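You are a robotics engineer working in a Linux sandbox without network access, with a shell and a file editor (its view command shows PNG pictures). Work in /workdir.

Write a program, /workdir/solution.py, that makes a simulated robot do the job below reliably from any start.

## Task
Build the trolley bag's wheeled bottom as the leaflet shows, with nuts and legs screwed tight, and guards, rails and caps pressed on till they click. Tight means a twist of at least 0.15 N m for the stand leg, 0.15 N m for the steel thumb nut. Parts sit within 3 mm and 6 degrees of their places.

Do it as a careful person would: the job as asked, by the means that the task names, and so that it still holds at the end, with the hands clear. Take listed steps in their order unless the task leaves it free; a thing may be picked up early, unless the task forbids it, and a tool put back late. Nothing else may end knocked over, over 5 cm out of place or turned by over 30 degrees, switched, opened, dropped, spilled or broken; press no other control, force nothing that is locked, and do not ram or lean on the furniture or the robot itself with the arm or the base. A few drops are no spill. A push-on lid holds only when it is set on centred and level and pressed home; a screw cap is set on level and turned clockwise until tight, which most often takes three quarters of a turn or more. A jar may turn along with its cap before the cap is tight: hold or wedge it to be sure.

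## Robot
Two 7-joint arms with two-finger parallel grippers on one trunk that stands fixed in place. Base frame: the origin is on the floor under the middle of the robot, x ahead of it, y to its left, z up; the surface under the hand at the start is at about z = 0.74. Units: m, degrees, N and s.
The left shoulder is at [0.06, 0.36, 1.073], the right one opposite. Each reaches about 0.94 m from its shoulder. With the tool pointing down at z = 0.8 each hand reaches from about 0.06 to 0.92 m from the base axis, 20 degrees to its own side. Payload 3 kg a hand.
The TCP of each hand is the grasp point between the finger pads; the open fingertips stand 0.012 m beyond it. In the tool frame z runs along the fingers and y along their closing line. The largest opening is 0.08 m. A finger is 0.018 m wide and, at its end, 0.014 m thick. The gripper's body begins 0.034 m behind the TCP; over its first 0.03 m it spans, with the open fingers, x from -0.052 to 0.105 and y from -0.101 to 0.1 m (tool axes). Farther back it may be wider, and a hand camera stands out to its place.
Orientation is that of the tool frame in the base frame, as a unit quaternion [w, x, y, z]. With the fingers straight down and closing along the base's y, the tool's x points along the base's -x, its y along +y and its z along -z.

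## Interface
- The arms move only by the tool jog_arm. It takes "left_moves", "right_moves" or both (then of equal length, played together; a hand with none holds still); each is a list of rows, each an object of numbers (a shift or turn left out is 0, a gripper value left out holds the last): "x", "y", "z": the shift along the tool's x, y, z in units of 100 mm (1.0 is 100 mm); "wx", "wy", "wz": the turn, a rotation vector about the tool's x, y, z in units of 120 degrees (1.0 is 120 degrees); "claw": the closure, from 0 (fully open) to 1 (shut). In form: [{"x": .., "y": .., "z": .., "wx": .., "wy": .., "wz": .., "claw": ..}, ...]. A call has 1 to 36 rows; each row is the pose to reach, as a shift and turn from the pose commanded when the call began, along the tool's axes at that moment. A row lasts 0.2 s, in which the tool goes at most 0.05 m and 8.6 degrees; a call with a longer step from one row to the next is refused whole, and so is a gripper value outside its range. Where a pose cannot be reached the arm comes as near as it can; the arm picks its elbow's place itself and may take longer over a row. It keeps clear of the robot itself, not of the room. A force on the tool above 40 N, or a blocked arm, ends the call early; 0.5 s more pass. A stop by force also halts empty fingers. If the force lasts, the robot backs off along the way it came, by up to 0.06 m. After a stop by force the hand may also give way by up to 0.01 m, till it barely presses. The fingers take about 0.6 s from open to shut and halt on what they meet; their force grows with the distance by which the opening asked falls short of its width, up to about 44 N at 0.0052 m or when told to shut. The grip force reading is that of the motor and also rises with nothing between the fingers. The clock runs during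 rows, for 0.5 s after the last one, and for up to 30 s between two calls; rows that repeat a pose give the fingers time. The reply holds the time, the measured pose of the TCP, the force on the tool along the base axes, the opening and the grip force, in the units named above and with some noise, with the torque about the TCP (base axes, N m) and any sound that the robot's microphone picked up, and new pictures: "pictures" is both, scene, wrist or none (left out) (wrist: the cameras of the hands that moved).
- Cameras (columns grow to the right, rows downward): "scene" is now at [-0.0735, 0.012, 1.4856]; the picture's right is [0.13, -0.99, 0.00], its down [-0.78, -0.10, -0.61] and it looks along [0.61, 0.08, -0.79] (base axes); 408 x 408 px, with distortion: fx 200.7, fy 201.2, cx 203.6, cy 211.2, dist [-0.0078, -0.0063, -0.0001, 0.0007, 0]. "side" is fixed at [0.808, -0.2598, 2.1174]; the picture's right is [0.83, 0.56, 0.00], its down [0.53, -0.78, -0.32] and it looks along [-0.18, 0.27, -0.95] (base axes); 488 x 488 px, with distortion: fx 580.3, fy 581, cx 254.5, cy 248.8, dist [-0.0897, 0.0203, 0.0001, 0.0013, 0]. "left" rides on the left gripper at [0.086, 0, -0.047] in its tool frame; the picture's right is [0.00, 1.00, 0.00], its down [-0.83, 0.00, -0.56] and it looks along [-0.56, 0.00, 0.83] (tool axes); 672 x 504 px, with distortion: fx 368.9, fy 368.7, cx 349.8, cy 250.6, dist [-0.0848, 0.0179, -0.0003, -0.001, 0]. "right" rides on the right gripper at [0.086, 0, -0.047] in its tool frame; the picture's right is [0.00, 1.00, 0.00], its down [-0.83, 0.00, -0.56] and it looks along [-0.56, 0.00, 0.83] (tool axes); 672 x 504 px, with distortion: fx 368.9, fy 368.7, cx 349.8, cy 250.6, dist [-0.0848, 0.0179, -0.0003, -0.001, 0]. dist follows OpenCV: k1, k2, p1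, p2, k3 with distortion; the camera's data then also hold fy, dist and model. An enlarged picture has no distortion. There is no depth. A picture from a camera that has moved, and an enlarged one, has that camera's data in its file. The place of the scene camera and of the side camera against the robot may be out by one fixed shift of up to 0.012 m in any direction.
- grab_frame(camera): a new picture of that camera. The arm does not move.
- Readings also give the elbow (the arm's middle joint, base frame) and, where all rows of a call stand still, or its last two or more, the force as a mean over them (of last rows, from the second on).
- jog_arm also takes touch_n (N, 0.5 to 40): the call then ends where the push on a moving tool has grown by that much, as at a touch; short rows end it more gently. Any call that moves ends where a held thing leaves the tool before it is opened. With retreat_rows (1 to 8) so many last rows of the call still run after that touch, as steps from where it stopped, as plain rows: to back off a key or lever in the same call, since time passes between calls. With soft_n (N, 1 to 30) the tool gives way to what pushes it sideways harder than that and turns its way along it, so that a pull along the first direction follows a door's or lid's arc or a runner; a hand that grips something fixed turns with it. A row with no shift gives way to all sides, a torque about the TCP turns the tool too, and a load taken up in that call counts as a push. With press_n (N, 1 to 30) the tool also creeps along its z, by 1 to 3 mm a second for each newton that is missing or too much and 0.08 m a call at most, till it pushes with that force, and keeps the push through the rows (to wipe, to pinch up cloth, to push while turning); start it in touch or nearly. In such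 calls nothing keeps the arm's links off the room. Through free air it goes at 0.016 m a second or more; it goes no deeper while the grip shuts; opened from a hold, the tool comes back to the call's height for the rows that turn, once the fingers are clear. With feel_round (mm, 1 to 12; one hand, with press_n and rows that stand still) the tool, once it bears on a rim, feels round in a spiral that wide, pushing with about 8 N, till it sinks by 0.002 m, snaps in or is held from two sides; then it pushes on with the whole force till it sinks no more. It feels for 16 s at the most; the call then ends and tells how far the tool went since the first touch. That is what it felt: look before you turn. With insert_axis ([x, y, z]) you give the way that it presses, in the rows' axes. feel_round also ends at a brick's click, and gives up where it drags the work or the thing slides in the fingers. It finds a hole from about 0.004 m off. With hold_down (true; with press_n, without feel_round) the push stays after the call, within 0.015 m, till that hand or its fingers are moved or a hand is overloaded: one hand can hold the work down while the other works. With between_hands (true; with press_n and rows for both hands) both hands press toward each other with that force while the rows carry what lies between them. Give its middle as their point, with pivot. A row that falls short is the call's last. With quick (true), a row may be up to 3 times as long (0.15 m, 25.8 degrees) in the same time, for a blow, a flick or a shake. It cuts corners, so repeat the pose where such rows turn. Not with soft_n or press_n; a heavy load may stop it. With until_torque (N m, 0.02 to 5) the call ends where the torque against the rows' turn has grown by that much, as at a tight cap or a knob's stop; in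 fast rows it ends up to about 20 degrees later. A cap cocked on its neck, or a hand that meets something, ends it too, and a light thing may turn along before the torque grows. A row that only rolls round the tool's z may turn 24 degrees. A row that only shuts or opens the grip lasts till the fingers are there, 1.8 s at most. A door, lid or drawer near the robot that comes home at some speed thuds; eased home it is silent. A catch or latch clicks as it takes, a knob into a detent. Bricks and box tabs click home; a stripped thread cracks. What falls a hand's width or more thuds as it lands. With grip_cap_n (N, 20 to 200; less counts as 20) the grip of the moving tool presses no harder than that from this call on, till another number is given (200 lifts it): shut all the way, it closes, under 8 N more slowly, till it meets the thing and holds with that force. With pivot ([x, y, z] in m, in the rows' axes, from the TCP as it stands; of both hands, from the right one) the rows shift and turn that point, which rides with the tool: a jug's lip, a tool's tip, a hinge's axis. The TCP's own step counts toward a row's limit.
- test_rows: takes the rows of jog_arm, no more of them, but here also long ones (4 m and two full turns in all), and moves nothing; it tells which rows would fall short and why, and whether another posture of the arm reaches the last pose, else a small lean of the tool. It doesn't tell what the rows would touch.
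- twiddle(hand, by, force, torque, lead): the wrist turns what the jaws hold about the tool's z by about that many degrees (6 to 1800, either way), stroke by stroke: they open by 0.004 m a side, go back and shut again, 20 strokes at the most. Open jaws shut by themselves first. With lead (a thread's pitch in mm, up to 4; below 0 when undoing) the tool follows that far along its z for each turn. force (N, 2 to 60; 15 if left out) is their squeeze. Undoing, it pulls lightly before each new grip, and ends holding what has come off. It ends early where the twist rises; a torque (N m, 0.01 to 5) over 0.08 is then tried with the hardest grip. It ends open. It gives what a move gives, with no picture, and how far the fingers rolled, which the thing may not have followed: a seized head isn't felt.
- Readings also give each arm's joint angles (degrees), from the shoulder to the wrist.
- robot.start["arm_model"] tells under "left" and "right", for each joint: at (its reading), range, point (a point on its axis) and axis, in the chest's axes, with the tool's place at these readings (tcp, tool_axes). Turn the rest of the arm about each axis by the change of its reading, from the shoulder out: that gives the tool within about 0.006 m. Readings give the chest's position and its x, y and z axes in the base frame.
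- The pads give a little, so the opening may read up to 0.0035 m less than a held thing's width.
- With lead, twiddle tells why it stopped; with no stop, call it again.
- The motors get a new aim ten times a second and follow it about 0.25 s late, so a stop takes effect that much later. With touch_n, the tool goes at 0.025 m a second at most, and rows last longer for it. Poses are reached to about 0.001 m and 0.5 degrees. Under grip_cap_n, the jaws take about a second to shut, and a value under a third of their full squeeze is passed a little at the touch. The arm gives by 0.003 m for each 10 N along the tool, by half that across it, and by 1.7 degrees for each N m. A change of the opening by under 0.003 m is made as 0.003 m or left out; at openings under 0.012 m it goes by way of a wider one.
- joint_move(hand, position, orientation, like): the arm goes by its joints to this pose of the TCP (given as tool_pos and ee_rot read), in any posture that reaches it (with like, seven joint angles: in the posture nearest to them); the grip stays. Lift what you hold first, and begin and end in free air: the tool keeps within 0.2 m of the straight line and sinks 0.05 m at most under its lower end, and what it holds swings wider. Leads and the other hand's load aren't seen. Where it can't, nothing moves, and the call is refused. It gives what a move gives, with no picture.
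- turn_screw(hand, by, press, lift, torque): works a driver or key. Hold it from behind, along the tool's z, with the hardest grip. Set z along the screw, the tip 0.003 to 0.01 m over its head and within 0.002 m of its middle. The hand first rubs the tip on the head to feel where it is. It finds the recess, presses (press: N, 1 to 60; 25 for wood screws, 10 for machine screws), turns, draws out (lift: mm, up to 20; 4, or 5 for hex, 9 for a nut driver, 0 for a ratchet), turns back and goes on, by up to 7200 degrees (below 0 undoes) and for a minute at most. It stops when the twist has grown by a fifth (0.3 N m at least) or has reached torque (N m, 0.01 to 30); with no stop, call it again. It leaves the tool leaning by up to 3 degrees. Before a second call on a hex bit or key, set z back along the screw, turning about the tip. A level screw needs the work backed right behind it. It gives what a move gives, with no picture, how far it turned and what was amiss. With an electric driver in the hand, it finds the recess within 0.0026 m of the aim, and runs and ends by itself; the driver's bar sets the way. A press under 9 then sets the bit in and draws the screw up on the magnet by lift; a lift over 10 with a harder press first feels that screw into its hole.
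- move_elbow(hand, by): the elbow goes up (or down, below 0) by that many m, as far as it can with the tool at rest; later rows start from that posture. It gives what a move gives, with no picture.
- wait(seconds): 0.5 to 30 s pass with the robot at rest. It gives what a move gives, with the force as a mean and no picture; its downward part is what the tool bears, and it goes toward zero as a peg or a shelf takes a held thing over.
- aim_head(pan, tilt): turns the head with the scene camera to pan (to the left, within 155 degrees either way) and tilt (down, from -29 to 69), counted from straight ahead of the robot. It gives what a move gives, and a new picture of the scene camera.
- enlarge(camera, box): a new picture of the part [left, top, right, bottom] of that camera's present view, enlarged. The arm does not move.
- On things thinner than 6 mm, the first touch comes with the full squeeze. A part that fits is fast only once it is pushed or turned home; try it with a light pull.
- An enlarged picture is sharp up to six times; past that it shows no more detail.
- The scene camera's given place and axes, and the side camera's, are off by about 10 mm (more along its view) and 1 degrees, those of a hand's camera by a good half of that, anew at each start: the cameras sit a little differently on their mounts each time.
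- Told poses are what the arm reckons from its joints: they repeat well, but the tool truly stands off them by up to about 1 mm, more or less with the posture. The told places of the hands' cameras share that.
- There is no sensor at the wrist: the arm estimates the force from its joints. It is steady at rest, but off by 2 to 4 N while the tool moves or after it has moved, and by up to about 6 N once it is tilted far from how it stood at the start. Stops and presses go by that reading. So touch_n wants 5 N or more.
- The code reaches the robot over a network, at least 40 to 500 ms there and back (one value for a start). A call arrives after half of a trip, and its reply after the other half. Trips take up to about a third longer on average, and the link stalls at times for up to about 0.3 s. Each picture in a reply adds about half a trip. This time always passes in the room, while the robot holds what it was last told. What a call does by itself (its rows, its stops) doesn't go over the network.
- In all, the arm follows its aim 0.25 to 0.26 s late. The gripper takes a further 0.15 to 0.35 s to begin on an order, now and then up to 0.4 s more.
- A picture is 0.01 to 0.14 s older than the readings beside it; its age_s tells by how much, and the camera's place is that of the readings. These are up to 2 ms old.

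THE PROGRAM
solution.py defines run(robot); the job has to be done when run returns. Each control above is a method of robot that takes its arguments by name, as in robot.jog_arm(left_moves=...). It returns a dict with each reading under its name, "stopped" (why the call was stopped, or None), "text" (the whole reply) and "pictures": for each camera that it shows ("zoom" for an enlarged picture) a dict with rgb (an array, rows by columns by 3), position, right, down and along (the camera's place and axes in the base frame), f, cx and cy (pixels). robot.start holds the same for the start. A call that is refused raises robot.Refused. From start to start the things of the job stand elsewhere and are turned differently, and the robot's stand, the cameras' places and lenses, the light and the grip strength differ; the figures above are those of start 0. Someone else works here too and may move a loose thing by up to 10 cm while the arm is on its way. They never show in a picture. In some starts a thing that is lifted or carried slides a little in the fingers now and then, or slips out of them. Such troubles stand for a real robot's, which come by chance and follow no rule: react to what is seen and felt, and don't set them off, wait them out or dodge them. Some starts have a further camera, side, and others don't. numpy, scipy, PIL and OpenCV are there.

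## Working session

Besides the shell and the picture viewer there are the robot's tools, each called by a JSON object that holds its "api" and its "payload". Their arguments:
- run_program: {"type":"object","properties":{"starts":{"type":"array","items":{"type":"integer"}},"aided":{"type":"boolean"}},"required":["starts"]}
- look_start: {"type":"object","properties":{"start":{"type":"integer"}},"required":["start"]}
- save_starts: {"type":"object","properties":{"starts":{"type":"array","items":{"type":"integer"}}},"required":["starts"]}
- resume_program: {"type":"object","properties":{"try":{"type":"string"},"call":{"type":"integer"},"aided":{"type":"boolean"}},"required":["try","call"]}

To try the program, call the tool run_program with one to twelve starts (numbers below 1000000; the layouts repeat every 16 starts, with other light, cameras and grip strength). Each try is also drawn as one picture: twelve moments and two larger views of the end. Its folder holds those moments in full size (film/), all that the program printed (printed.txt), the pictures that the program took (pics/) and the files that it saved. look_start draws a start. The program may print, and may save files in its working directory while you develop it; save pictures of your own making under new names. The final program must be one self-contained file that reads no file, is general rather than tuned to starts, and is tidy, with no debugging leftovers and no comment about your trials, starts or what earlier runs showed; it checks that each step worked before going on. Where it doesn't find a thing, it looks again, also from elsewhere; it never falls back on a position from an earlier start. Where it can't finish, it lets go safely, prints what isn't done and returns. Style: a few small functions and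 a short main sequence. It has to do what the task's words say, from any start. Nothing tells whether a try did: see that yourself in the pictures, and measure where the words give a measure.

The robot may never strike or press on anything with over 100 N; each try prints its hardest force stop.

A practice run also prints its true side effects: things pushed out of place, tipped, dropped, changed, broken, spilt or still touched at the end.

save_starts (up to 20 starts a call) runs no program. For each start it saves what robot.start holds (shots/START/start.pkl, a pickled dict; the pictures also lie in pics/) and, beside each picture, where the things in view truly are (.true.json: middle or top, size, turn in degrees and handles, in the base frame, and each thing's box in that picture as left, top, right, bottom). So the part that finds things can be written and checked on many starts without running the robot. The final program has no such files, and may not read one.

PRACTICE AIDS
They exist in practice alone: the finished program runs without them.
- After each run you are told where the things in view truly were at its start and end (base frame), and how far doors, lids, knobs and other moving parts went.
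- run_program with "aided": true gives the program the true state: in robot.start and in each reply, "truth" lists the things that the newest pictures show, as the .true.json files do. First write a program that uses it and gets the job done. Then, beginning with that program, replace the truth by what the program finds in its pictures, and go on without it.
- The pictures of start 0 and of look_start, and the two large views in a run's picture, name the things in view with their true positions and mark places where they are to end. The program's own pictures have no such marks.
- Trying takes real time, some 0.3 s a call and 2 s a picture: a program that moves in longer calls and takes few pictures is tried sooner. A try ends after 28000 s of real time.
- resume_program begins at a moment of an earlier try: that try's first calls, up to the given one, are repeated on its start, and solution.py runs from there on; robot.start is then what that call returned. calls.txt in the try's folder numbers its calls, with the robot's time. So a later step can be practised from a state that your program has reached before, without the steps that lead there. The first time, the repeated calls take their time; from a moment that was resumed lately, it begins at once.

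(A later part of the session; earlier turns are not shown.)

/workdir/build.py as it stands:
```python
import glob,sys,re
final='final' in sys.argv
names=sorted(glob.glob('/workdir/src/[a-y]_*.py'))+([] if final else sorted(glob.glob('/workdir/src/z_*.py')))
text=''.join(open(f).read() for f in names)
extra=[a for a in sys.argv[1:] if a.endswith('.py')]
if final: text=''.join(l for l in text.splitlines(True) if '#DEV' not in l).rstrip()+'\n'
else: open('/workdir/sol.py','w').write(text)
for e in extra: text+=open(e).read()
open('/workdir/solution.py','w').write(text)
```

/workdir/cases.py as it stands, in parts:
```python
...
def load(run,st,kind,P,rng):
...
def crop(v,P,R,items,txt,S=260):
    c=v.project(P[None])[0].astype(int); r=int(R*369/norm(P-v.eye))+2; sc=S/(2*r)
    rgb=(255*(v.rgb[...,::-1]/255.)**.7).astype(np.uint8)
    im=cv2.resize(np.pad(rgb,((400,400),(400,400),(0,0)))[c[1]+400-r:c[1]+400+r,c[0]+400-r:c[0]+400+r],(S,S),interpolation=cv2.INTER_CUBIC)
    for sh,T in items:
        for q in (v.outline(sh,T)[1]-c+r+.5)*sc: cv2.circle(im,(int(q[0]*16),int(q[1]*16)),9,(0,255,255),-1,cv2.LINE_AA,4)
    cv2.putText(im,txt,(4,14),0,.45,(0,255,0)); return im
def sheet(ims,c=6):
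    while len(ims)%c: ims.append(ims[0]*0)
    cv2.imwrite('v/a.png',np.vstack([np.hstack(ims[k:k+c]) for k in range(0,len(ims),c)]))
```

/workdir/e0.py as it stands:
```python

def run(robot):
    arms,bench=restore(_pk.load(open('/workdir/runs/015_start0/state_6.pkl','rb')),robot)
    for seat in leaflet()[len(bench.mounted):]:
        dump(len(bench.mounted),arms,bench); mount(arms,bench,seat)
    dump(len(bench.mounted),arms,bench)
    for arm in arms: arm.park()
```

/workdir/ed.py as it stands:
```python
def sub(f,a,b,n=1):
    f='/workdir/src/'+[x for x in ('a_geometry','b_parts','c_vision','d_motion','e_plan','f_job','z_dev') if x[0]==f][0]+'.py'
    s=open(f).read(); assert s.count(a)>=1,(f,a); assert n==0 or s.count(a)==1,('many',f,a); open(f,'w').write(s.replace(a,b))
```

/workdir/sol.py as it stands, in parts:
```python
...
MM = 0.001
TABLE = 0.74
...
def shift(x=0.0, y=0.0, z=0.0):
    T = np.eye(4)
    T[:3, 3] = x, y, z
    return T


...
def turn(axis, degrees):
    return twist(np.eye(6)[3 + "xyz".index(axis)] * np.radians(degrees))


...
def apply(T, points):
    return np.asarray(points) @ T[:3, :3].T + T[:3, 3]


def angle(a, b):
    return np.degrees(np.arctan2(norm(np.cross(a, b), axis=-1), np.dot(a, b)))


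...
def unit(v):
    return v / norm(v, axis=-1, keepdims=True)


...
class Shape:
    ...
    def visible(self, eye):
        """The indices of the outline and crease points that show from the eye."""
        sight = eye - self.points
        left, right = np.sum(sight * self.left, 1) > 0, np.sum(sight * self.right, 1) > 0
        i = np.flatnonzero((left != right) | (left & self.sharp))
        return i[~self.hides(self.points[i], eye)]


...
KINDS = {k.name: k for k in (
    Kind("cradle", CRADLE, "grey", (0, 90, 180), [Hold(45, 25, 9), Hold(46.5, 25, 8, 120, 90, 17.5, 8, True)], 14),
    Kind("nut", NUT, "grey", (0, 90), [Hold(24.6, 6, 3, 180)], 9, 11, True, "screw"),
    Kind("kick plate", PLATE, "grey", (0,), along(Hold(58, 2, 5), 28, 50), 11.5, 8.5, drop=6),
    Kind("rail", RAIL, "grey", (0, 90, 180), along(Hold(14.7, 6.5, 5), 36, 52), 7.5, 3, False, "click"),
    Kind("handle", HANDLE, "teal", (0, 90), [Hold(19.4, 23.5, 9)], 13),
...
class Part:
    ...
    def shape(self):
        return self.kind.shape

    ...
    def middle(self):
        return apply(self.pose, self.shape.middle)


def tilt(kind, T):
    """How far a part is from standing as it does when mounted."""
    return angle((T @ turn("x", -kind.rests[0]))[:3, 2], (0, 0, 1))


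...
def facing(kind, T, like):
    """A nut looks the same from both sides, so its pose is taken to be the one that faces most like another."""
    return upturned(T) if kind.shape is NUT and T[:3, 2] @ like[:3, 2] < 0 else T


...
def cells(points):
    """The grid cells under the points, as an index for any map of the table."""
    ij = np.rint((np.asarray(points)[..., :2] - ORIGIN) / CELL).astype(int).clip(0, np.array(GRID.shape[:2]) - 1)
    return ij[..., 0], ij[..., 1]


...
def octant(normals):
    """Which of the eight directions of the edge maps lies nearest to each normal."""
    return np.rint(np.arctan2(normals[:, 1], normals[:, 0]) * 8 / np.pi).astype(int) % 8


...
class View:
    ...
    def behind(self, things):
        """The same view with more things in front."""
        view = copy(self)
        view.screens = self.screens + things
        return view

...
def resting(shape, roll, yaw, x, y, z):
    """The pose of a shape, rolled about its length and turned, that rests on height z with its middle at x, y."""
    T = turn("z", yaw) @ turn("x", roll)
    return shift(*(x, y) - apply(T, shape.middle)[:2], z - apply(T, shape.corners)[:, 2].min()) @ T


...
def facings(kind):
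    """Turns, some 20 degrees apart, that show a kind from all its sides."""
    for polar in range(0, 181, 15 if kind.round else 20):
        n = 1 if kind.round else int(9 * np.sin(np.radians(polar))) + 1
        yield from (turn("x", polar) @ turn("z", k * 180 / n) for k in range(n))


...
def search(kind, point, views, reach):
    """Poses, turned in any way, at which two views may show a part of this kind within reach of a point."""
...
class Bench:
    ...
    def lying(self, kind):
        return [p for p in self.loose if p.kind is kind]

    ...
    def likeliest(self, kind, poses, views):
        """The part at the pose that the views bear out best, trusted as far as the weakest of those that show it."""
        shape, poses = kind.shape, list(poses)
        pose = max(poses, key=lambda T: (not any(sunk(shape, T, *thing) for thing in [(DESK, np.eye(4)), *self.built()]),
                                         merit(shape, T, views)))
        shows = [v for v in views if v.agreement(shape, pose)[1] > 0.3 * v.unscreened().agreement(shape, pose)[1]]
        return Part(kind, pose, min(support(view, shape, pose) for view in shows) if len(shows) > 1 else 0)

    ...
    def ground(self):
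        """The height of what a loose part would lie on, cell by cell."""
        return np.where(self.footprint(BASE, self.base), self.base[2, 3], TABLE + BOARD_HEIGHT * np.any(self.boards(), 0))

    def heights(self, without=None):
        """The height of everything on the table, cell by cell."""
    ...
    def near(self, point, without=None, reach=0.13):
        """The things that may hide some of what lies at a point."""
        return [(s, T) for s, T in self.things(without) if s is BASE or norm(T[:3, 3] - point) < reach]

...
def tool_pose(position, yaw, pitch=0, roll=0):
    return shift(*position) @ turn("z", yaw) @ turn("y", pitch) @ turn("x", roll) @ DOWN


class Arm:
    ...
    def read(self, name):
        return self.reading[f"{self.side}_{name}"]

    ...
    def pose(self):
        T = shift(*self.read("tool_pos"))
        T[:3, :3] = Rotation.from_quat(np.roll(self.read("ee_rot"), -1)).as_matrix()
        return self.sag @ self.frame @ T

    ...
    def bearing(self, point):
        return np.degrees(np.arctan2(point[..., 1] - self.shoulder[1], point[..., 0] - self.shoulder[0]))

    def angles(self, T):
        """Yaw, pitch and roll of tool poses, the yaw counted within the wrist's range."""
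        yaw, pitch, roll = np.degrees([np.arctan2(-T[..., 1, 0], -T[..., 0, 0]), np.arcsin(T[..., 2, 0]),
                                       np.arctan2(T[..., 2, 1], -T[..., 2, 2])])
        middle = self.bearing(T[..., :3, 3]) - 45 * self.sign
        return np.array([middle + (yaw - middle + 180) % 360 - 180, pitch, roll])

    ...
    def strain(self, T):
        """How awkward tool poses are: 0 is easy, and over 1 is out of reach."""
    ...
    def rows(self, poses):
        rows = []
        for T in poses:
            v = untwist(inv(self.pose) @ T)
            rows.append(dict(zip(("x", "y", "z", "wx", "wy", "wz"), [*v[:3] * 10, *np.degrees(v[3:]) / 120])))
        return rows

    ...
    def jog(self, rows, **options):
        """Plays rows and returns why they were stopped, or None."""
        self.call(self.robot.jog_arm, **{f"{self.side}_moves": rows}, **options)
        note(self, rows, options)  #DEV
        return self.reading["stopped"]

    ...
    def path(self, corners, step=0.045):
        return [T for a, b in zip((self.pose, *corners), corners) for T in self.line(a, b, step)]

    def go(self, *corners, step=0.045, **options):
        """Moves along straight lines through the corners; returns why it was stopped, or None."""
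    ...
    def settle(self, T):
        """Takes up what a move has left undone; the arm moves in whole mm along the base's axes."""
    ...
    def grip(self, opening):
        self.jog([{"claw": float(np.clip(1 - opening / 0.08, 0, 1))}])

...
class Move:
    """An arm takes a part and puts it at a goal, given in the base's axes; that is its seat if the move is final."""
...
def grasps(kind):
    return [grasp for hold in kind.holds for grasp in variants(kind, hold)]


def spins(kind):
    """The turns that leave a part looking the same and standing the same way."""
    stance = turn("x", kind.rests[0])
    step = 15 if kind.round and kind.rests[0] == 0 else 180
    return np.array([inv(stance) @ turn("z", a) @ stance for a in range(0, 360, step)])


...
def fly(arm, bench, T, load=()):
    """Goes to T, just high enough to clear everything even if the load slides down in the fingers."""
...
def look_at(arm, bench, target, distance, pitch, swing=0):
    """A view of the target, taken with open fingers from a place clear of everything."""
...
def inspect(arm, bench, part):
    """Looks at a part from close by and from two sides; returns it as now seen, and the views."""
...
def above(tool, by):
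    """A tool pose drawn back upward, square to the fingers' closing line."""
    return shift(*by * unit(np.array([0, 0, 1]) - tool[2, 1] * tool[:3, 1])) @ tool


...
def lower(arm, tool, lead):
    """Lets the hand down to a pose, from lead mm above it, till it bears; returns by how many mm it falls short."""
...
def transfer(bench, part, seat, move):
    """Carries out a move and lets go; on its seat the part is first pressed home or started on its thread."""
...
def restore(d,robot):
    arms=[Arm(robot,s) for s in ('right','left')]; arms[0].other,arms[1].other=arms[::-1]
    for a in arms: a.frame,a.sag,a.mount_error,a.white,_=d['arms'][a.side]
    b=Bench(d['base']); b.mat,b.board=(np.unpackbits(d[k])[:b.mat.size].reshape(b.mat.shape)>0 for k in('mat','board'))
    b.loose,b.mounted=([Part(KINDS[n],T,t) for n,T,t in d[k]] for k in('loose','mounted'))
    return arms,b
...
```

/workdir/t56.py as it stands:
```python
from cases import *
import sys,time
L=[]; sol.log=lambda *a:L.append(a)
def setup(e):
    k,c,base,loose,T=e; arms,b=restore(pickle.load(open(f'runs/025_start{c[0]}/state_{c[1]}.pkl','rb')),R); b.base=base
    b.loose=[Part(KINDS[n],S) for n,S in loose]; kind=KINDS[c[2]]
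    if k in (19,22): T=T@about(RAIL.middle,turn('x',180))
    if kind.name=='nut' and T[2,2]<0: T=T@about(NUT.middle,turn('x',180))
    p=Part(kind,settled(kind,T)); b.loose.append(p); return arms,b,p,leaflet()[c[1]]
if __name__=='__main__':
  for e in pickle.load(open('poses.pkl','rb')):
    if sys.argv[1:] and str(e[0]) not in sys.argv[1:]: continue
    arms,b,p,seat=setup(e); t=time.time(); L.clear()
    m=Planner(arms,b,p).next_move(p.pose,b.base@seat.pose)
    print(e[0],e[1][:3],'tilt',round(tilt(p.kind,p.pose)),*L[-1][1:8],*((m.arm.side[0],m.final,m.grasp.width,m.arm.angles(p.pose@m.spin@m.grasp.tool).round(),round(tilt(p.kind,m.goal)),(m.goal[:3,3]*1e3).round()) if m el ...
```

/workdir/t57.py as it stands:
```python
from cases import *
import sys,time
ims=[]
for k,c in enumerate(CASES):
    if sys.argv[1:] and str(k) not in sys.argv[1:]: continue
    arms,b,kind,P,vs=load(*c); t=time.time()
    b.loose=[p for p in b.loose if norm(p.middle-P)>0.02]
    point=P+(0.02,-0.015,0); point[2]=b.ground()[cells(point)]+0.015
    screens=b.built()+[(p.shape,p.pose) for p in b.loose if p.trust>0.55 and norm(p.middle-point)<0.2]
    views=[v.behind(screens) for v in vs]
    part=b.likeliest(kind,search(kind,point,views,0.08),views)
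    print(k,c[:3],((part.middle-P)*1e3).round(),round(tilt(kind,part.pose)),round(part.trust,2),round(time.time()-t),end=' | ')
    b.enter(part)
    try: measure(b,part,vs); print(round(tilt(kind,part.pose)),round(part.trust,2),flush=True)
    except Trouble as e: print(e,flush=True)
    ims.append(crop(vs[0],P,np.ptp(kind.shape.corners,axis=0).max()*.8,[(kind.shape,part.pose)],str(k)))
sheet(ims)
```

```bash
cd /workdir && cat > t58.py <<'E'
from cases import *
from t56 import setup
import sys
ims=[]
for e in pickle.load(open('poses.pkl','rb')):
    if str(e[0]) not in sys.argv[1:]: continue
    arms,b,p,seat=setup(e); _,_,kind,P,vs=load(*e[1])
    ims.append(crop(vs[0],p.middle,0.08,[(p.shape,p.pose)],str(e[0]),330))
    h=b.heights(); i,j=cells(p.middle); w=h[i-60:i+60,j-60:j+60][::-1,::-1]
    ims.append(cv2.resize(cv2.applyColorMap(np.uint8(((w-TABLE)/0.06).clip(0,1)*255),cv2.COLORMAP_TURBO),(330,330),interpolation=cv2.INTER_NEAREST))
sheet(ims,4)
E
python3 t58.py 12 23 24 26 27 28
```

```text
(no output)
```

View /workdir/v/a.png

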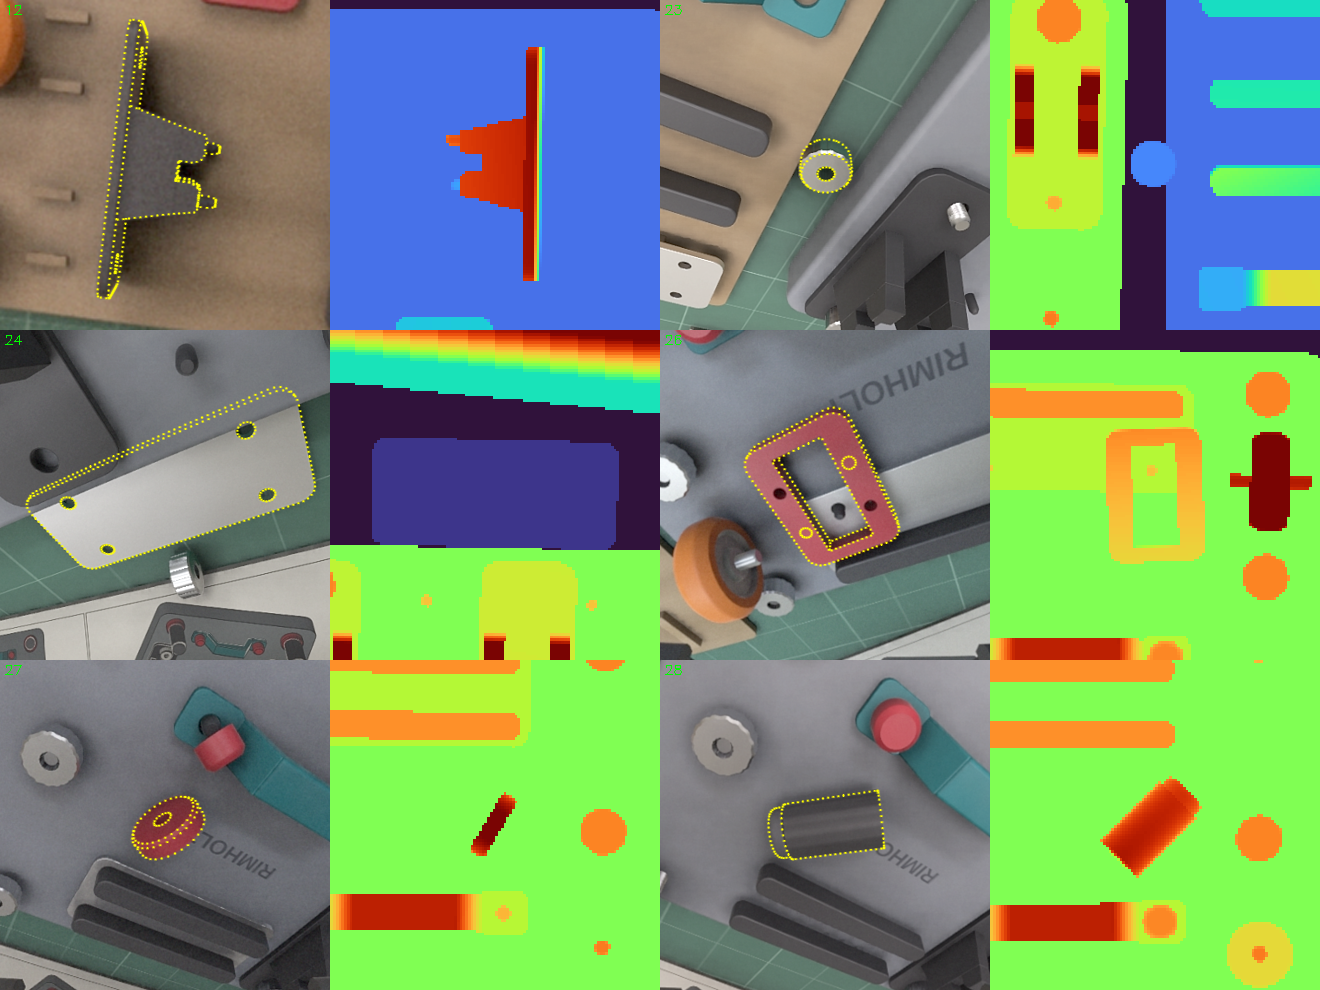

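```bash
cd /workdir && cat rs.py; ls runs | tail -30; cat t52.py; python3 - <<'E'
import pickle,numpy as np
np.set_printoptions(suppress=True)
for r in ('024_start32','024_start34','024_start37'):
    d=pickle.load(open(f'/workdir/runs/{r}/state_0.pkl','rb')); print(r,d['base'][:3,3].round(3),d['time'])
    print([(n,*(T[:2,3]*1e3).round().astype(int).tolist()) for n,T,t in d['loose']])
E
```

```text
# rs.py run state  -> builds a solution that resumes from that state, prints the call number
import sys,pickle,os
run,name=sys.argv[1:3]
d=pickle.load(open(f'runs/{run}/state_{name}.pkl','rb'))
calls=[l.split() for l in open(f'runs/{run}/calls.txt')]
n=max(int(c[0]) for c in calls if float(c[1])<=d['time']+0.051)
open('e0.py','w').write(f'''
def run(robot):
    d=_pk.load(open('/workdir/runs/{run}/state_{name}.pkl','rb')); arms,bench=restore(d,robot); HOME[0]=d.get('home',bench.base)
    class Todo(list):
        def __bool__(self): return len(self)>20-{sys.argv[3] if len(sys.argv)>3 else 20}
    todo=Todo(leaflet()[{name}:]); build(arms,bench,todo); dump(20-len(todo),arms,bench,home=HOME[0])
    for arm in arms: arm.park()
''')
os.system('python3 build.py e0.py'); print(run,n)
022_start25
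022_start26
022_start27
022_start30
022_start31
023_start25
024_start32
024_start33
024_start34
024_start35
024_start36
024_start37
024_start38
024_start39
024_start40
024_start41
024_start42
024_start43
025_start0
025_start13
025_start17
025_start18
025_start19
025_start21
025_start23
025_start26
025_start4
025_start6
025_start8
025_start9
# t52.py run:name:p0:p1 -> truth of that kind seen in these pictures
import pickle,sys
for a in sys.argv[1:]:
    r,name,p0,p1=a.split(':'); r=f'025_start{r}' if r.isdigit() else r
    f=open(f'/workdir/runs/{r}/truth.pkl','rb'); S={}
    while f.peek(1):
        n,t=pickle.load(f)
        if int(p0)<=n<=int(p1):
            for x in t or []:
                if name in x['name']: S.setdefault((tuple(round(c*1000/3)*3 for c in x['centre']),round(x['tilt']/3)*3),[]).append(n)
    print(a,*[f'{k[0]} t{k[1]} p{v[:4]}' for k,v in S.items()],sep=' | ')
024_start32 [0.578 0.118 0.768] 59.6
[('cradle', 664, 419), ('cradle', 663, 506), ('nut', 425, -206), ('nut', 423, -252), ('nut', 714, -269), ('nut', 510, -322), ('kick plate', 696, -138), ('rail', 619, -172), ('rail', 578, -137), ('handle', 519, -137), ('cap', 453, -163), ('cap', 472, -92), ('collar', 438, 569), ('collar', 415, 383), ('leg', 529, 329), ('wheel', 691, 330), ('wheel', 600, 330), ('guard', 531, 506), ('guard', 532, 418)]
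024_start34 [0.53  0.02  0.768] 71.7
[('cradle', 616, 408), ('cradle', 616, 320), ('nut', 381, -275), ('nut', 537, -415), ('nut', 510, -334), ('nut', 379, -411), ('kick plate', 647, -236), ('rail', 576, -218), ('rail', 530, -234), ('handle', 471, -235), ('cap', 434, -182), ('cap', 425, -223), ('collar', 400, 373), ('collar', 423, 472), ('leg', 398, 286), ('leg', 472, 236), ('wheel', 552, 231), ('wheel', 643, 232), ('guard', 484, 408), ('guard', 493, 324)]
024_start37 [0.577 0.119 0.768] 57.7
[('cradle', 720, 428), ('cradle', 730, 533), ('nut', 447, -212), ('nut', 586, -263), ('nut', 490, -325), ('nut', 548, -320), ('kick plate', 694, -137), ('rail', 623, -105), ('rail', 577, -138), ('handle', 518, -136), ('cap', 452, -162), ('cap', 452, -101), ('collar', 401, 514), ('collar', 407, 398), ('leg', 620, 420), ('leg', 455, 325), ('wheel', 600, 330), ('wheel', 690, 330), ('guard', 531, 506), ('guard', 531, 419)]
```

```bash
cd /workdir && python3 rs.py 024_start34 0 && cat > e22.py <<'E'
def relook(arm,bench,part):
    p=part.middle
    views=[look_at(arm,bench,p,0.2,22),look_at(arm,bench,p,0.17,-8)]
    vs=[v.behind(bench.near(p,part)) for v in views]
    seen=bench.likeliest(part.kind,[*search(part.kind,p,vs,0.04)],vs)
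    print('  ->',part.kind.name,((seen.middle-p)*1e3).round(),'tilt',round(tilt(part.kind,seen.pose)),'yaw',round(np.degrees(np.arctan2(seen.pose[1,0],seen.pose[0,0]))),round(seen.trust,2),'pic',views[0].n)
    part.pose=seen.pose
def tip(arm,bench,part,want,sweep=65,more=1.5,below=4):
    T=part.pose; d=unit(np.cross((0,0,1),T[:3,0])); d=d*np.sign(d@want)
    P=apply(T,part.shape.points); s=(P-part.middle)@d; z=P[:,2]; mid=abs(part.shape.points[:,0]-part.shape.middle[0])<0.012
    sp=s[z<z.min()+2*MM].max(); sc=s[mid].min(); zc=z[mid&(s<sc+2*MM)].max()-below*MM
    pivot=part.middle+sp*d; pivot[2]=z.min(); r=np.hypot(sp-sc,zc-pivot[2]); a0=np.arctan2(sp-sc,zc-pivot[2])
    yaw=np.degrees(np.arctan2(d[1],d[0])); 
    pts=[pivot+(sc-sp-4*MM)*d+(0,0,zc-pivot[2])]+[pivot+(r+more*MM*min(1,k/2))*(np.cos(a)*np.array([0,0,1])-np.sin(a)*d) for k,a in enumerate(a0-np.radians(np.arange(0,sweep,7)))]
    ways=[[tool_pose(p-9*MM*d+(0,0,12*MM),yaw+f) for p in pts] for f in (0,180)]
    way=min(ways,key=lambda w:arm.strain(w[0])+abs(arm.angles(w[0])[0])/500)
    fly(arm,bench,above(way[0],0.03)); arm.grip(0.02)
    arm.go(way[0],step=4*MM,touch_n=9); arm.settle(way[0])
    print('tip',part.kind.name,round(tilt(part.kind,T)),'r',round(r*1e3,1),'a0',round(np.degrees(a0)),arm.jog(arm.rows(way[1:])))
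    arm.go(above(arm.pose,0.04)); relook(arm,bench,part)
def drag(arm,bench,part,d,force=5):
    top=apply(part.pose,part.shape.corners)[:,2].max()
    T=tool_pose((*part.middle[:2],top+12*MM),arm.bearing(part.middle))
    fly(arm,bench,above(T,0.03)); arm.grip(0.012); lower(arm,T,5)
    st=arm.jog(arm.rows(arm.path([shift(*d)@arm.pose],3*MM)),press_n=force)
    print('drag',part.kind.name,d,st,arm.read('contact_force'),((arm.pose-T)[:3,3]*1e3).round())
    arm.go(above(arm.pose,0.04)); relook(arm,bench,part)
def lay(arms,bench,part,x,y,yaw):
    arm=arms[0]; part,views=inspect(arm,bench,part)
    g=min((g for g in grasps(part.kind) if g.cost==0),key=lambda g:angle(g.tool[:3,2],(0,0,-1)))
    spin=min(spins(part.kind),key=lambda s:arm.strain(part.pose@s@g.tool)+abs(arm.angles(part.pose@s@g.tool)[0])/500)
    P=bench.base[:3,3]+(x,y,0); goal=resting(part.shape,0,yaw,*P[:2],bench.ground()[cells(P)])
    goal=min((goal@s for s in spins(part.kind)),key=lambda G:arm.strain(G@g.tool)+abs(arm.angles(G@g.tool)[0])/500)
    fly(arm,bench,above(part.pose@spin@g.tool,0.05))
    p=transfer(bench,part,None,Move(arm,g,spin,inv(bench.base)@goal,False)); bench.loose.append(p); return p
def run(robot):
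    d=_pk.load(open('/workdir/runs/024_start34/state_0.pkl','rb')); arms,bench=restore(d,robot); arm=arms[0]
    X=np.array([1.,0,0]); Y=np.array([0,1.,0])
    rail=lay(arms,bench,bench.lying(KINDS['rail'])[0],-0.02,0,90); relook(arm,bench,rail)
    for k in range(4): tip(arm,bench,rail,X*(1,1,-1,-1)[k],sweep=75)
    rail=bench.lying(KINDS['rail'])[0]; relook(arm,bench,rail)
    for k in range(2): tip(arm,bench,rail,X*(1,-1)[k],sweep=75)
    drag(arm,bench,rail,(0,0.02,0))
    handle=lay(arms,bench,bench.lying(KINDS['handle'])[0],-0.15,-0.04,90); relook(arm,bench,handle)
    for k in range(2): tip(arm,bench,handle,X*(1,-1)[k],sweep=75)
    plate=lay(arms,bench,bench.lying(KINDS['kick plate'])[0],0.0,0.3,90) if 0 else bench.lying(KINDS['kick plate'])[0]
    plate=lay(arms,bench,plate,-0.15,0.12,90); relook(arm,bench,plate); drag(arm,bench,plate,(-0.015,0,0)); drag(arm,bench,plate,(0.0,0.02,0),8)
E
python3 build.py e22.py
```

```text
024_start34 33
```

{"api": "resume_program", "payload": {"try": "024_start34", "call": 33, "aided": true}}

```text
start 34: the program crashed; ended at 474 s after 189 calls; force stops 0; side effects: none; picture: runs/026_start34/film.png
truly, at the start (base frame, m): wheel cradle middle [0.615, 0.408, 0.772], turned -90.0 degrees; trolley wheel middle [0.64, 0.232, 0.776], turned 8.0 degrees; red leg collar middle [0.421, 0.472, 0.744], turned -130.0 degrees; wheel cradle middle [0.615, 0.32, 0.772], turned -90.0 degrees; trolley wheel middle [0.55, 0.232, 0.776], turned 8.0 degrees; red leg collar middle [0.398, 0.373, 0.752], turned -150.0 degrees; kick plate middle [0.645, -0.235, 0.758], turned -90.0 degrees; teal grab handle middle [0.469, -0.235, 0.762], turned -90.0 degrees; steel thumb nut middle [0.377, -0.411, 0.746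], turned 2.0 degrees; steel thumb nut middle [0.381, -0.275, 0.754], turned 153.0 degrees; steel thumb nut middle [0.508, -0.333, 0.754], turned 143.0 degrees; steel thumb nut middle [0.535, -0.414, 0.746], turned 50.0 degrees; red wheel guard middle [0.482, 0.408, 0.752], turned -90.0 degrees; red wheel guard middle [0.491, 0.324, 0.752], turned 115.0 degrees; stand leg middle [0.489, 0.218, 0.762], turned -42.0 degrees; stand leg middle [0.377, 0.268, 0.762], turned -136.0 degrees
truly, at the end (base frame, m): wheel cradle middle [0.615, 0.408, 0.772], turned -90.0 degrees; trolley wheel middle [0.64, 0.232, 0.776], turned 8.0 degrees; red leg collar middle [0.421, 0.472, 0.744], turned -130.0 degrees; wheel cradle middle [0.615, 0.32, 0.772], turned -90.0 degrees; trolley wheel middle [0.55, 0.232, 0.776], turned 8.0 degrees; red leg collar middle [0.398, 0.373, 0.752], turned -150.0 degrees; kick plate middle [0.645, -0.235, 0.758], turned -90.0 degrees; teal grab handle middle [0.375, -0.02, 0.754], turned -90.0 degrees; steel thumb nut middle [0.377, -0.411, 0.746], turned 2.0 degrees; steel thumb nut middle [0.381, -0.275, 0.754], turned 153.0 degrees; steel thumb nut middle [0.508, -0.333, 0.754], turned 143.0 degrees; steel thumb nut middle [0.535, -0.414, 0.746], turned 50.0 degrees; red wheel guard middle [0.482, 0.408, 0.752], turned -90.0 degrees; red wheel guard middle [0.491, 0.324, 0.752], turned 115.0 degrees; stand leg middle [0.489, 0.218, 0.762], turned -42.0 degrees; stand leg middle [0.377, 0.268, 0.762], turned -136.0 degrees
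  -> rail [-0.  0.  1.] tilt 1 yaw 90 0.86 pic 4
tip rail 1 r 17.0 a0 60 None
  -> rail [2. 0. 1.] tilt 1 yaw -90 0.83 pic 6
tip rail 1 r 17.0 a0 59 None
  -> rail [2. 0. 0.] tilt 1 yaw 89 0.81 pic 8
tip rail 1 r 17.1 a0 60 None
  -> rail [-3.  0. -0.] tilt 1 yaw 89 0.87 pic 10
tip rail 1 r 17.1 a0 61 None
  -> rail [-3.  0.  1.] tilt 1 yaw -91 0.87 pic 12
  -> rail [0. 1. 3.] tilt 1 yaw 90 0.8 pic 14
tip rail 1 r 17.0 a0 60 None
  -> rail [15. -0.  0.] tilt 91 yaw 90 0.83 pic 16
tip rail 91 r 16.5 a0 49 None
  -> rail [-16.   1.  -0.] tilt 1 yaw 89 0.83 pic 18
drag rail (0, 0.02, 0) None [1.4, -2.2, 5.1] [-0. 20.  0.]
  -> rail [ 1.  8. -0.] tilt 1 yaw 89 0.8 pic 20
  -> handle [-1.  1.  1.] tilt 0 yaw -90 0.71 pic 25
tip handle 0 r 32.1 a0 43 None
  -> handle [ 4. -0. -1.] tilt 0 yaw -90 0.71 pic 27
tip handle 0 r 32.0 a0 42 None
  -> handle [-6. -0.  0.] tilt 0 yaw -90 0.72 pic 29
Traceback (most recent call last):
  File "solution.py", line 1922, in run
    plate=lay(arms,bench,plate,-0.15,0.12,90); relook(arm,bench,plate); drag(arm,bench,plate,(-0.015,0,0)); drag(arm,bench,plate,(0.0,0.02,0),8)
  File "solution.py", line 1910, in lay
    p=transfer(bench,part,None,Move(arm,g,spin,inv(bench.base)@goal,False)); bench.loose.append(p); return p
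  File "solution.py", line 1685, in transfer
    place, short = set_on(bench, kind, move, twist(miss * (1, 0, 1, 0, 1, 0)) @ inv(grasp.tool))
                   ~~~~~~^^^^^^^^^^^^^^^^^^^^^^^^^^^^^^^^^^^^^^^^^^^^^^^^^^^^^^^^^^^^^^^^^^^^^^^
  File "solution.py", line 1587, in set_on
    raise Trouble(f"the {kind.name} does not go down to its place")
<run_path>.Trouble: the kick plate does not go down to its place
```

```bash
cd /workdir && python3 - <<'E'
s=open('e22.py').read()
s=s[:s.index('def run(robot)')]
s=s.replace("def tip(arm,bench,part,want,sweep=65,more=1.5,below=4):","def tip(arm,bench,part,want,sweep=75,more=1.5,below=4,pad=False):")
s=s.replace("    T=part.pose; d=","    T=part.pose; dz=bench.ground()[cells(part.middle)]-apply(T,part.shape.corners)[:,2].min(); T=shift(z=dz)@T; d=")
s=s.replace("ways=[[tool_pose(p-9*MM*d+(0,0,12*MM),yaw+f) for p in pts] for f in (0,180)]","ways=[[tool_pose(p+(25 if pad else -9)*MM*d+(0,0,12*MM),yaw+f+90*pad) for p in pts] for f in (0,180)]")
s=s.replace("arm.grip(0.02)","arm.grip(0.05 if pad else 0.02)")
s=s.replace("print('tip',part.kind.name,","print('tip',part.kind.name,'pad',pad,'below',below,'more',more,'dz',round(dz*1e3,1),")
s+='''
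def run(robot):
    d=_pk.load(open('/workdir/runs/024_start34/state_0.pkl','rb')); arms,bench=restore(d,robot); arm=arms[0]
    X=np.array([1.,0,0]); Y=np.array([0,1.,0])
    rail=lay(arms,bench,bench.lying(KINDS['rail'])[0],-0.0,0,90); relook(arm,bench,rail)
    for pad,below,more in ((0,4,1.5),(0,6,1),(1,4,1.5),(1,6,1),(1,3,0),(0,3,0),(1,5,1),(0,5,1)):
        tip(arm,bench,rail,X*np.sign(bench.base[0,3]-0.005-rail.middle[0]),below=below,more=more,pad=pad)
    rail=lay(arms,bench,bench.lying(KINDS['rail'])[0],-0.15,-0.04,90); relook(arm,bench,rail)
    for pad,below,more in ((0,4,1.5),(0,6,1),(1,4,1.5),(1,6,1),(1,3,0),(0,3,0),(1,5,1),(0,5,1)):
        tip(arm,bench,rail,X*np.sign(bench.base[0,3]-0.155-rail.middle[0]),below=below,more=more,pad=pad)
    handle=bench.lying(KINDS['handle'])[0]; relook(arm,bench,handle)
    for pad,below,more in ((1,4,0),(1,4,-1),(0,4,0),(1,4,1.5),(0,4,1.5)):
        tip(arm,bench,handle,X*np.sign(0.475-handle.middle[0]),below=below,more=more,pad=pad)
'''
open('e23.py','w').write(s)
E
python3 build.py e23.py
```

```text
(no output)
```

{"api": "resume_program", "payload": {"try": "024_start34", "call": 33, "aided": true}}

```text
start 34: the program ran to its end; ended at 725 s after 272 calls; force stops 3, the hardest at 47 N; side effects: none; picture: runs/027_start34/film.png
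truly, at the start (base frame, m): wheel cradle middle [0.615, 0.408, 0.772], turned -90.0 degrees; trolley wheel middle [0.64, 0.232, 0.776], turned 8.0 degrees; red leg collar middle [0.421, 0.472, 0.744], turned -130.0 degrees; wheel cradle middle [0.615, 0.32, 0.772], turned -90.0 degrees; trolley wheel middle [0.55, 0.232, 0.776], turned 8.0 degrees; red leg collar middle [0.398, 0.373, 0.752], turned -150.0 degrees; kick plate middle [0.645, -0.235, 0.758], turned -90.0 degrees; teal grab handle middle [0.469, -0.235, 0.762], turned -90.0 degrees; steel thumb nut middle [0.377, -0.411, 0.746], turned 2.0 degrees; steel thumb nut middle [0.381, -0.275, 0.754], turned 153.0 degrees; steel thumb nut middle [0.508, -0.333, 0.754], turned 143.0 degrees; steel thumb nut middle [0.535, -0.414, 0.746], turned 50.0 degrees; red wheel guard middle [0.482, 0.408, 0.752], turned -90.0 degrees; red wheel guard middle [0.491, 0.324, 0.752], turned 115.0 degrees; stand leg middle [0.489, 0.218, 0.762], turned -42.0 degrees; stand leg middle [0.377, 0.268, 0.762], turned -136.0 degrees
truly, at the end (base frame, m): wheel cradle middle [0.615, 0.408, 0.772], turned -90.0 degrees; trolley wheel middle [0.64, 0.232, 0.776], turned 8.0 degrees; red leg collar middle [0.421, 0.472, 0.744], turned -130.0 degrees; wheel cradle middle [0.615, 0.32, 0.772], turned -90.0 degrees; trolley wheel middle [0.55, 0.232, 0.776], turned 8.0 degrees; red leg collar middle [0.398, 0.373, 0.752], turned -150.0 degrees; kick plate middle [0.645, -0.235, 0.758], turned -90.0 degrees; teal grab handle middle [0.487, -0.235, 0.759], turned -91.0 degrees; steel thumb nut middle [0.377, -0.411, 0.746], turned 2.0 degrees; steel thumb nut middle [0.381, -0.275, 0.754], turned 153.0 degrees; steel thumb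 nut middle [0.508, -0.333, 0.754], turned 143.0 degrees; steel thumb nut middle [0.535, -0.414, 0.746], turned 50.0 degrees; red wheel guard middle [0.482, 0.408, 0.752], turned -90.0 degrees; red wheel guard middle [0.491, 0.324, 0.752], turned 115.0 degrees; stand leg middle [0.489, 0.218, 0.762], turned -42.0 degrees; stand leg middle [0.377, 0.268, 0.762], turned -136.0 degrees
pic 6
tip rail pad 0 below 6 more 1 dz -1.4 1 r 16.2 a0 67 None
  -> rail [-8.  0.  0.] tilt 1 yaw 90 0.78 pic 8
tip rail pad 1 below 4 more 1.5 dz -1.6 1 r 17.1 a0 59 None
  -> rail [ 3. -0. -0.] tilt 1 yaw -90 0.77 pic 10
tip rail pad 1 below 6 more 1 dz -1.5 1 r 16.0 a0 66 None
  -> rail [ 7. -0. -0.] tilt 1 yaw 89 0.77 pic 12
tip rail pad 1 below 3 more 0 dz -1.3 1 r 17.6 a0 57 None
  -> rail [-5. -0.  0.] tilt 1 yaw -91 0.84 pic 14
tip rail pad 0 below 3 more 0 dz -1.4 1 r 17.7 a0 56 None
  -> rail [4. 0. 0.] tilt 1 yaw 89 0.8 pic 16
tip rail pad 1 below 5 more 1 dz -1.8 1 r 16.6 a0 63 None
  -> rail [-5. -0.  0.] tilt 1 yaw -91 0.84 pic 18
tip rail pad 0 below 5 more 1 dz -2.0 1 r 16.7 a0 62 None
  -> rail [ 4. -0. -1.] tilt 1 yaw -92 0.82 pic 20
  -> rail [-0.  1. -0.] tilt 1 yaw -90 0.71 pic 25
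tip rail pad 0 below 4 more 1.5 dz 0.6 1 r 17.1 a0 60 None
  -> rail [ 9. -1. 15.] tilt 98 yaw -90 0.18 pic 27
tip rail pad 0 below 6 more 1 dz -12.8 98 r 13.1 a0 109 None
  -> rail [-12.   1. -15.] tilt 2 yaw -90 0.67 pic 29
tip rail pad 1 below 4 more 1.5 dz 0.9 2 r 17.4 a0 60 None
  -> rail [-3. -0. -1.] tilt 91 yaw -90 0.45 pic 31
tip rail pad 1 below 6 more 1 dz 3.2 91 r 15.5 a0 55 stopped in row 3 (right hand): the force on the tool passed its limit at 47 N (the readings are from after the stop); the commanded pose is now the measured one
  -> rail [22. -1. 43.] tilt 82 yaw 90 0.16 pic 33
tip rail pad 1 below 3 more 0 dz -38.8 82 r 12.4 a0 94 None
  -> rail [-31.  -0.  19.] tilt 99 yaw 90 0.44 pic 35
tip rail pad 0 below 3 more 0 dz -56.7 99 r 12.4 a0 88 None
  -> rail [-19. -34.  64.] tilt 91 yaw -90 0.16 pic 37
tip rail pad 1 below 5 more 1 dz -122.2 91 r 16.2 a0 51 None
  -> rail [-23. -11.  -6.] tilt 80 yaw 90 0.24 pic 39
tip rail pad 0 below 5 more 1 dz -115.9 80 r 16.6 a0 55 None
  -> rail [  1. -18.  36.] tilt 88 yaw 90 0.17 pic 41
  -> handle [-0.  0.  0.] tilt 1 yaw -90 0.76 pic 43
tip handle pad 1 below 4 more 0 dz 0.2 1 r 32.2 a0 43 None
  -> handle [31. -0. -3.] tilt 95 yaw -90 0.64 pic 45
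tip handle pad 1 below 4 more -1 dz 1.0 95 r 33.0 a0 61 None
  -> handle [-5. -0.  0.] tilt 95 yaw -90 0.64 pic 47
tip handle pad 0 below 4 more 0 dz 0.7 95 r 32.9 a0 62 None
  -> handle [-5. -0.  0.] tilt 95 yaw 89 0.63 pic 49
tip handle pad 1 below 4 more 1.5 dz 0.5 95 r 33.0 a0 61 None
  -> handle [-2.  0. -0.] tilt 95 yaw 89 0.65 pic 51
tip handle pad 0 below 4 more 1.5 dz 0.6 95 r 33.0 a0 61 None
  -> handle [-2.  0.  0.] tilt 95 yaw -91 0.63 pic 53
```

```bash
cd /workdir && python3 - <<'E'
from ed import sub
sub('c',"""    for facing in facings(kind):
        i = shape.visible(shape.middle + norm(sight) * facing[2, :3])""","""    likely = np.exp(-0.5 * np.add.outer(*[np.linspace(-1, 1, 2 * n + 1) ** 2] * 2))
    for side in facings(kind):
        i = shape.visible(shape.middle + norm(sight) * side[2, :3])""")
sub('c',"""turn("z", spin) @ facing @ shift""","""turn("z", spin) @ side @ shift""")
sub('c',"""votes = np.tensordot(length / length.sum(), windows[octant(normal), v, u], 1)""","""votes = likely * np.tensordot(length / length.sum(), windows[octant(normal), v, u], 1)""")
E
python3 build.py; python3 t57.py; sed -i 's/(0.02,-0.015,0)/(-0.045,0.03,0)/' t57.py; python3 t57.py
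```

```text
0 ('4', 4, 'nut') [ 2.  0. -1.] 30 0.63 4 | 29 0.62
1 ('4', 7, 'rail') [-0.  0.  0.] 12 0.6 5 | 12 0.6
2 ('8', 11, 'cap') [ 1.  0. -2.] 127 0.77 4 | 127 0.77
3 ('8', 19, 'guard') [1. 0. 2.] 28 0.79 8 | 28 0.79
4 ('9', 17, 'wheel') [-3. -1. -1.] 42 0.76 5 | 38 0.76
5 ('18', 6, 'kick plate') [ 0.  0. -1.] 20 0.77 5 | 20 0.77
6 ('9', 0, 'cradle') [-1.  1. -1.] 33 0.69 8 | 33 0.69
7 ('13', 0, 'cradle') [-2.  3. -2.] 43 0.59 8 | 43 0.59
8 ('17', 0, 'cradle') [ 2. -0. -0.] 27 0.69 9 | 27 0.69
9 ('18', 0, 'cradle') [-2.  1. -0.] 46 0.51 9 | 46 0.51
10 ('19', 0, 'cradle') [-1. -2.  1.] 53 0.52 8 | 53 0.52
11 ('23', 0, 'cradle') [ 90. -31. -19.] 145 0.22 8 | the cradle is not where it was seen
12 ('0', 0, 'cradle') [-1.  1. -1.] 95 0.61 9 | 95 0.61
13 ('4', 0, 'cradle') [-1.  2. -0.] 90 0.66 9 | 90 0.66
14 ('6', 0, 'cradle') [-3.  1.  1.] 95 0.64 9 | 95 0.63
15 ('9', 5, 'nut') [-0.  1. -2.] 2 0.61 3 | 0 0.61
16 ('13', 5, 'nut') [-0.  0. -0.] 179 0.76 4 | 179 0.75
17 ('4', 4, 'nut') [ 4. -9. -7.] 172 0.36 4 | the nut is not where it was seen
18 ('21', 8, 'rail') [0. 1. 0.] 103 0.69 6 | 77 0.58
19 ('23', 8, 'rail') [ 1.  0. -2.] 179 0.54 6 | 179 0.55
20 ('0', 9, 'handle') [1. 0. 0.] 16 0.67 7 | 16 0.67
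21 ('18', 5, 'nut') [2. 4. 0.] 89 0.61 3 | 90 0.61
22 ('6', 8, 'rail') [-26.  -0.  -2.] 162 0.64 6 | 162 0.63
0 ('4', 4, 'nut') [ 2.  0. -1.] 151 0.6 5 | 150 0.6
1 ('4', 7, 'rail') [-0.  0.  0.] 12 0.6 6 | 12 0.6
2 ('8', 11, 'cap') [ 1.  0. -2.] 127 0.78 5 | 127 0.77
3 ('8', 19, 'guard') [1. 0. 2.] 28 0.79 9 | 28 0.79
4 ('9', 17, 'wheel') [-3. -1. -1.] 50 0.77 4 | 38 0.75
5 ('18', 6, 'kick plate') [ 0.  0. -1.] 20 0.77 5 | 20 0.78
6 ('9', 0, 'cradle') [-1.  1. -1.] 33 0.69 8 | 33 0.7
7 ('13', 0, 'cradle') [-2.  3. -2.] 43 0.59 7 | 43 0.59
8 ('17', 0, 'cradle') [ 2. -0. -0.] 27 0.7 8 | 27 0.7
9 ('18', 0, 'cradle') [-2.  1. -0.] 46 0.51 7 | 46 0.51
10 ('19', 0, 'cradle') [-1. -2.  1.] 53 0.52 7 | 53 0.52
11 ('23', 0, 'cradle') [-70.   8.   0.] 174 0.23 7 | the cradle is not where it was seen
12 ('0', 0, 'cradle') [-2.  1. -1.] 95 0.61 9 | 95 0.61
13 ('4', 0, 'cradle') [-1.  2. -0.] 90 0.66 9 | 90 0.66
14 ('6', 0, 'cradle') [-3.  1.  1.] 95 0.64 9 | 95 0.63
15 ('9', 5, 'nut') [-0.  1. -1.] 1 0.6 4 | 0 0.6
16 ('13', 5, 'nut') [-0.  0. -0.] 179 0.75 4 | 179 0.75
17 ('4', 4, 'nut') [ 4. -9. -6.] 9 0.39 4 | the nut is not where it was seen
18 ('21', 8, 'rail') [0. 1. 0.] 103 0.58 6 | 103 0.57
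19 ('23', 8, 'rail') [-42.  20.  11.] 69 0.15 7 | the rail is not where it was seen
20 ('0', 9, 'handle') [1. 0. 0.] 16 0.67 7 | 16 0.67
21 ('18', 5, 'nut') [2. 4. 0.] 89 0.62 4 | 90 0.63
22 ('6', 8, 'rail') [-26.  -0.  -2.] 162 0.63 6 | 162 0.63
```

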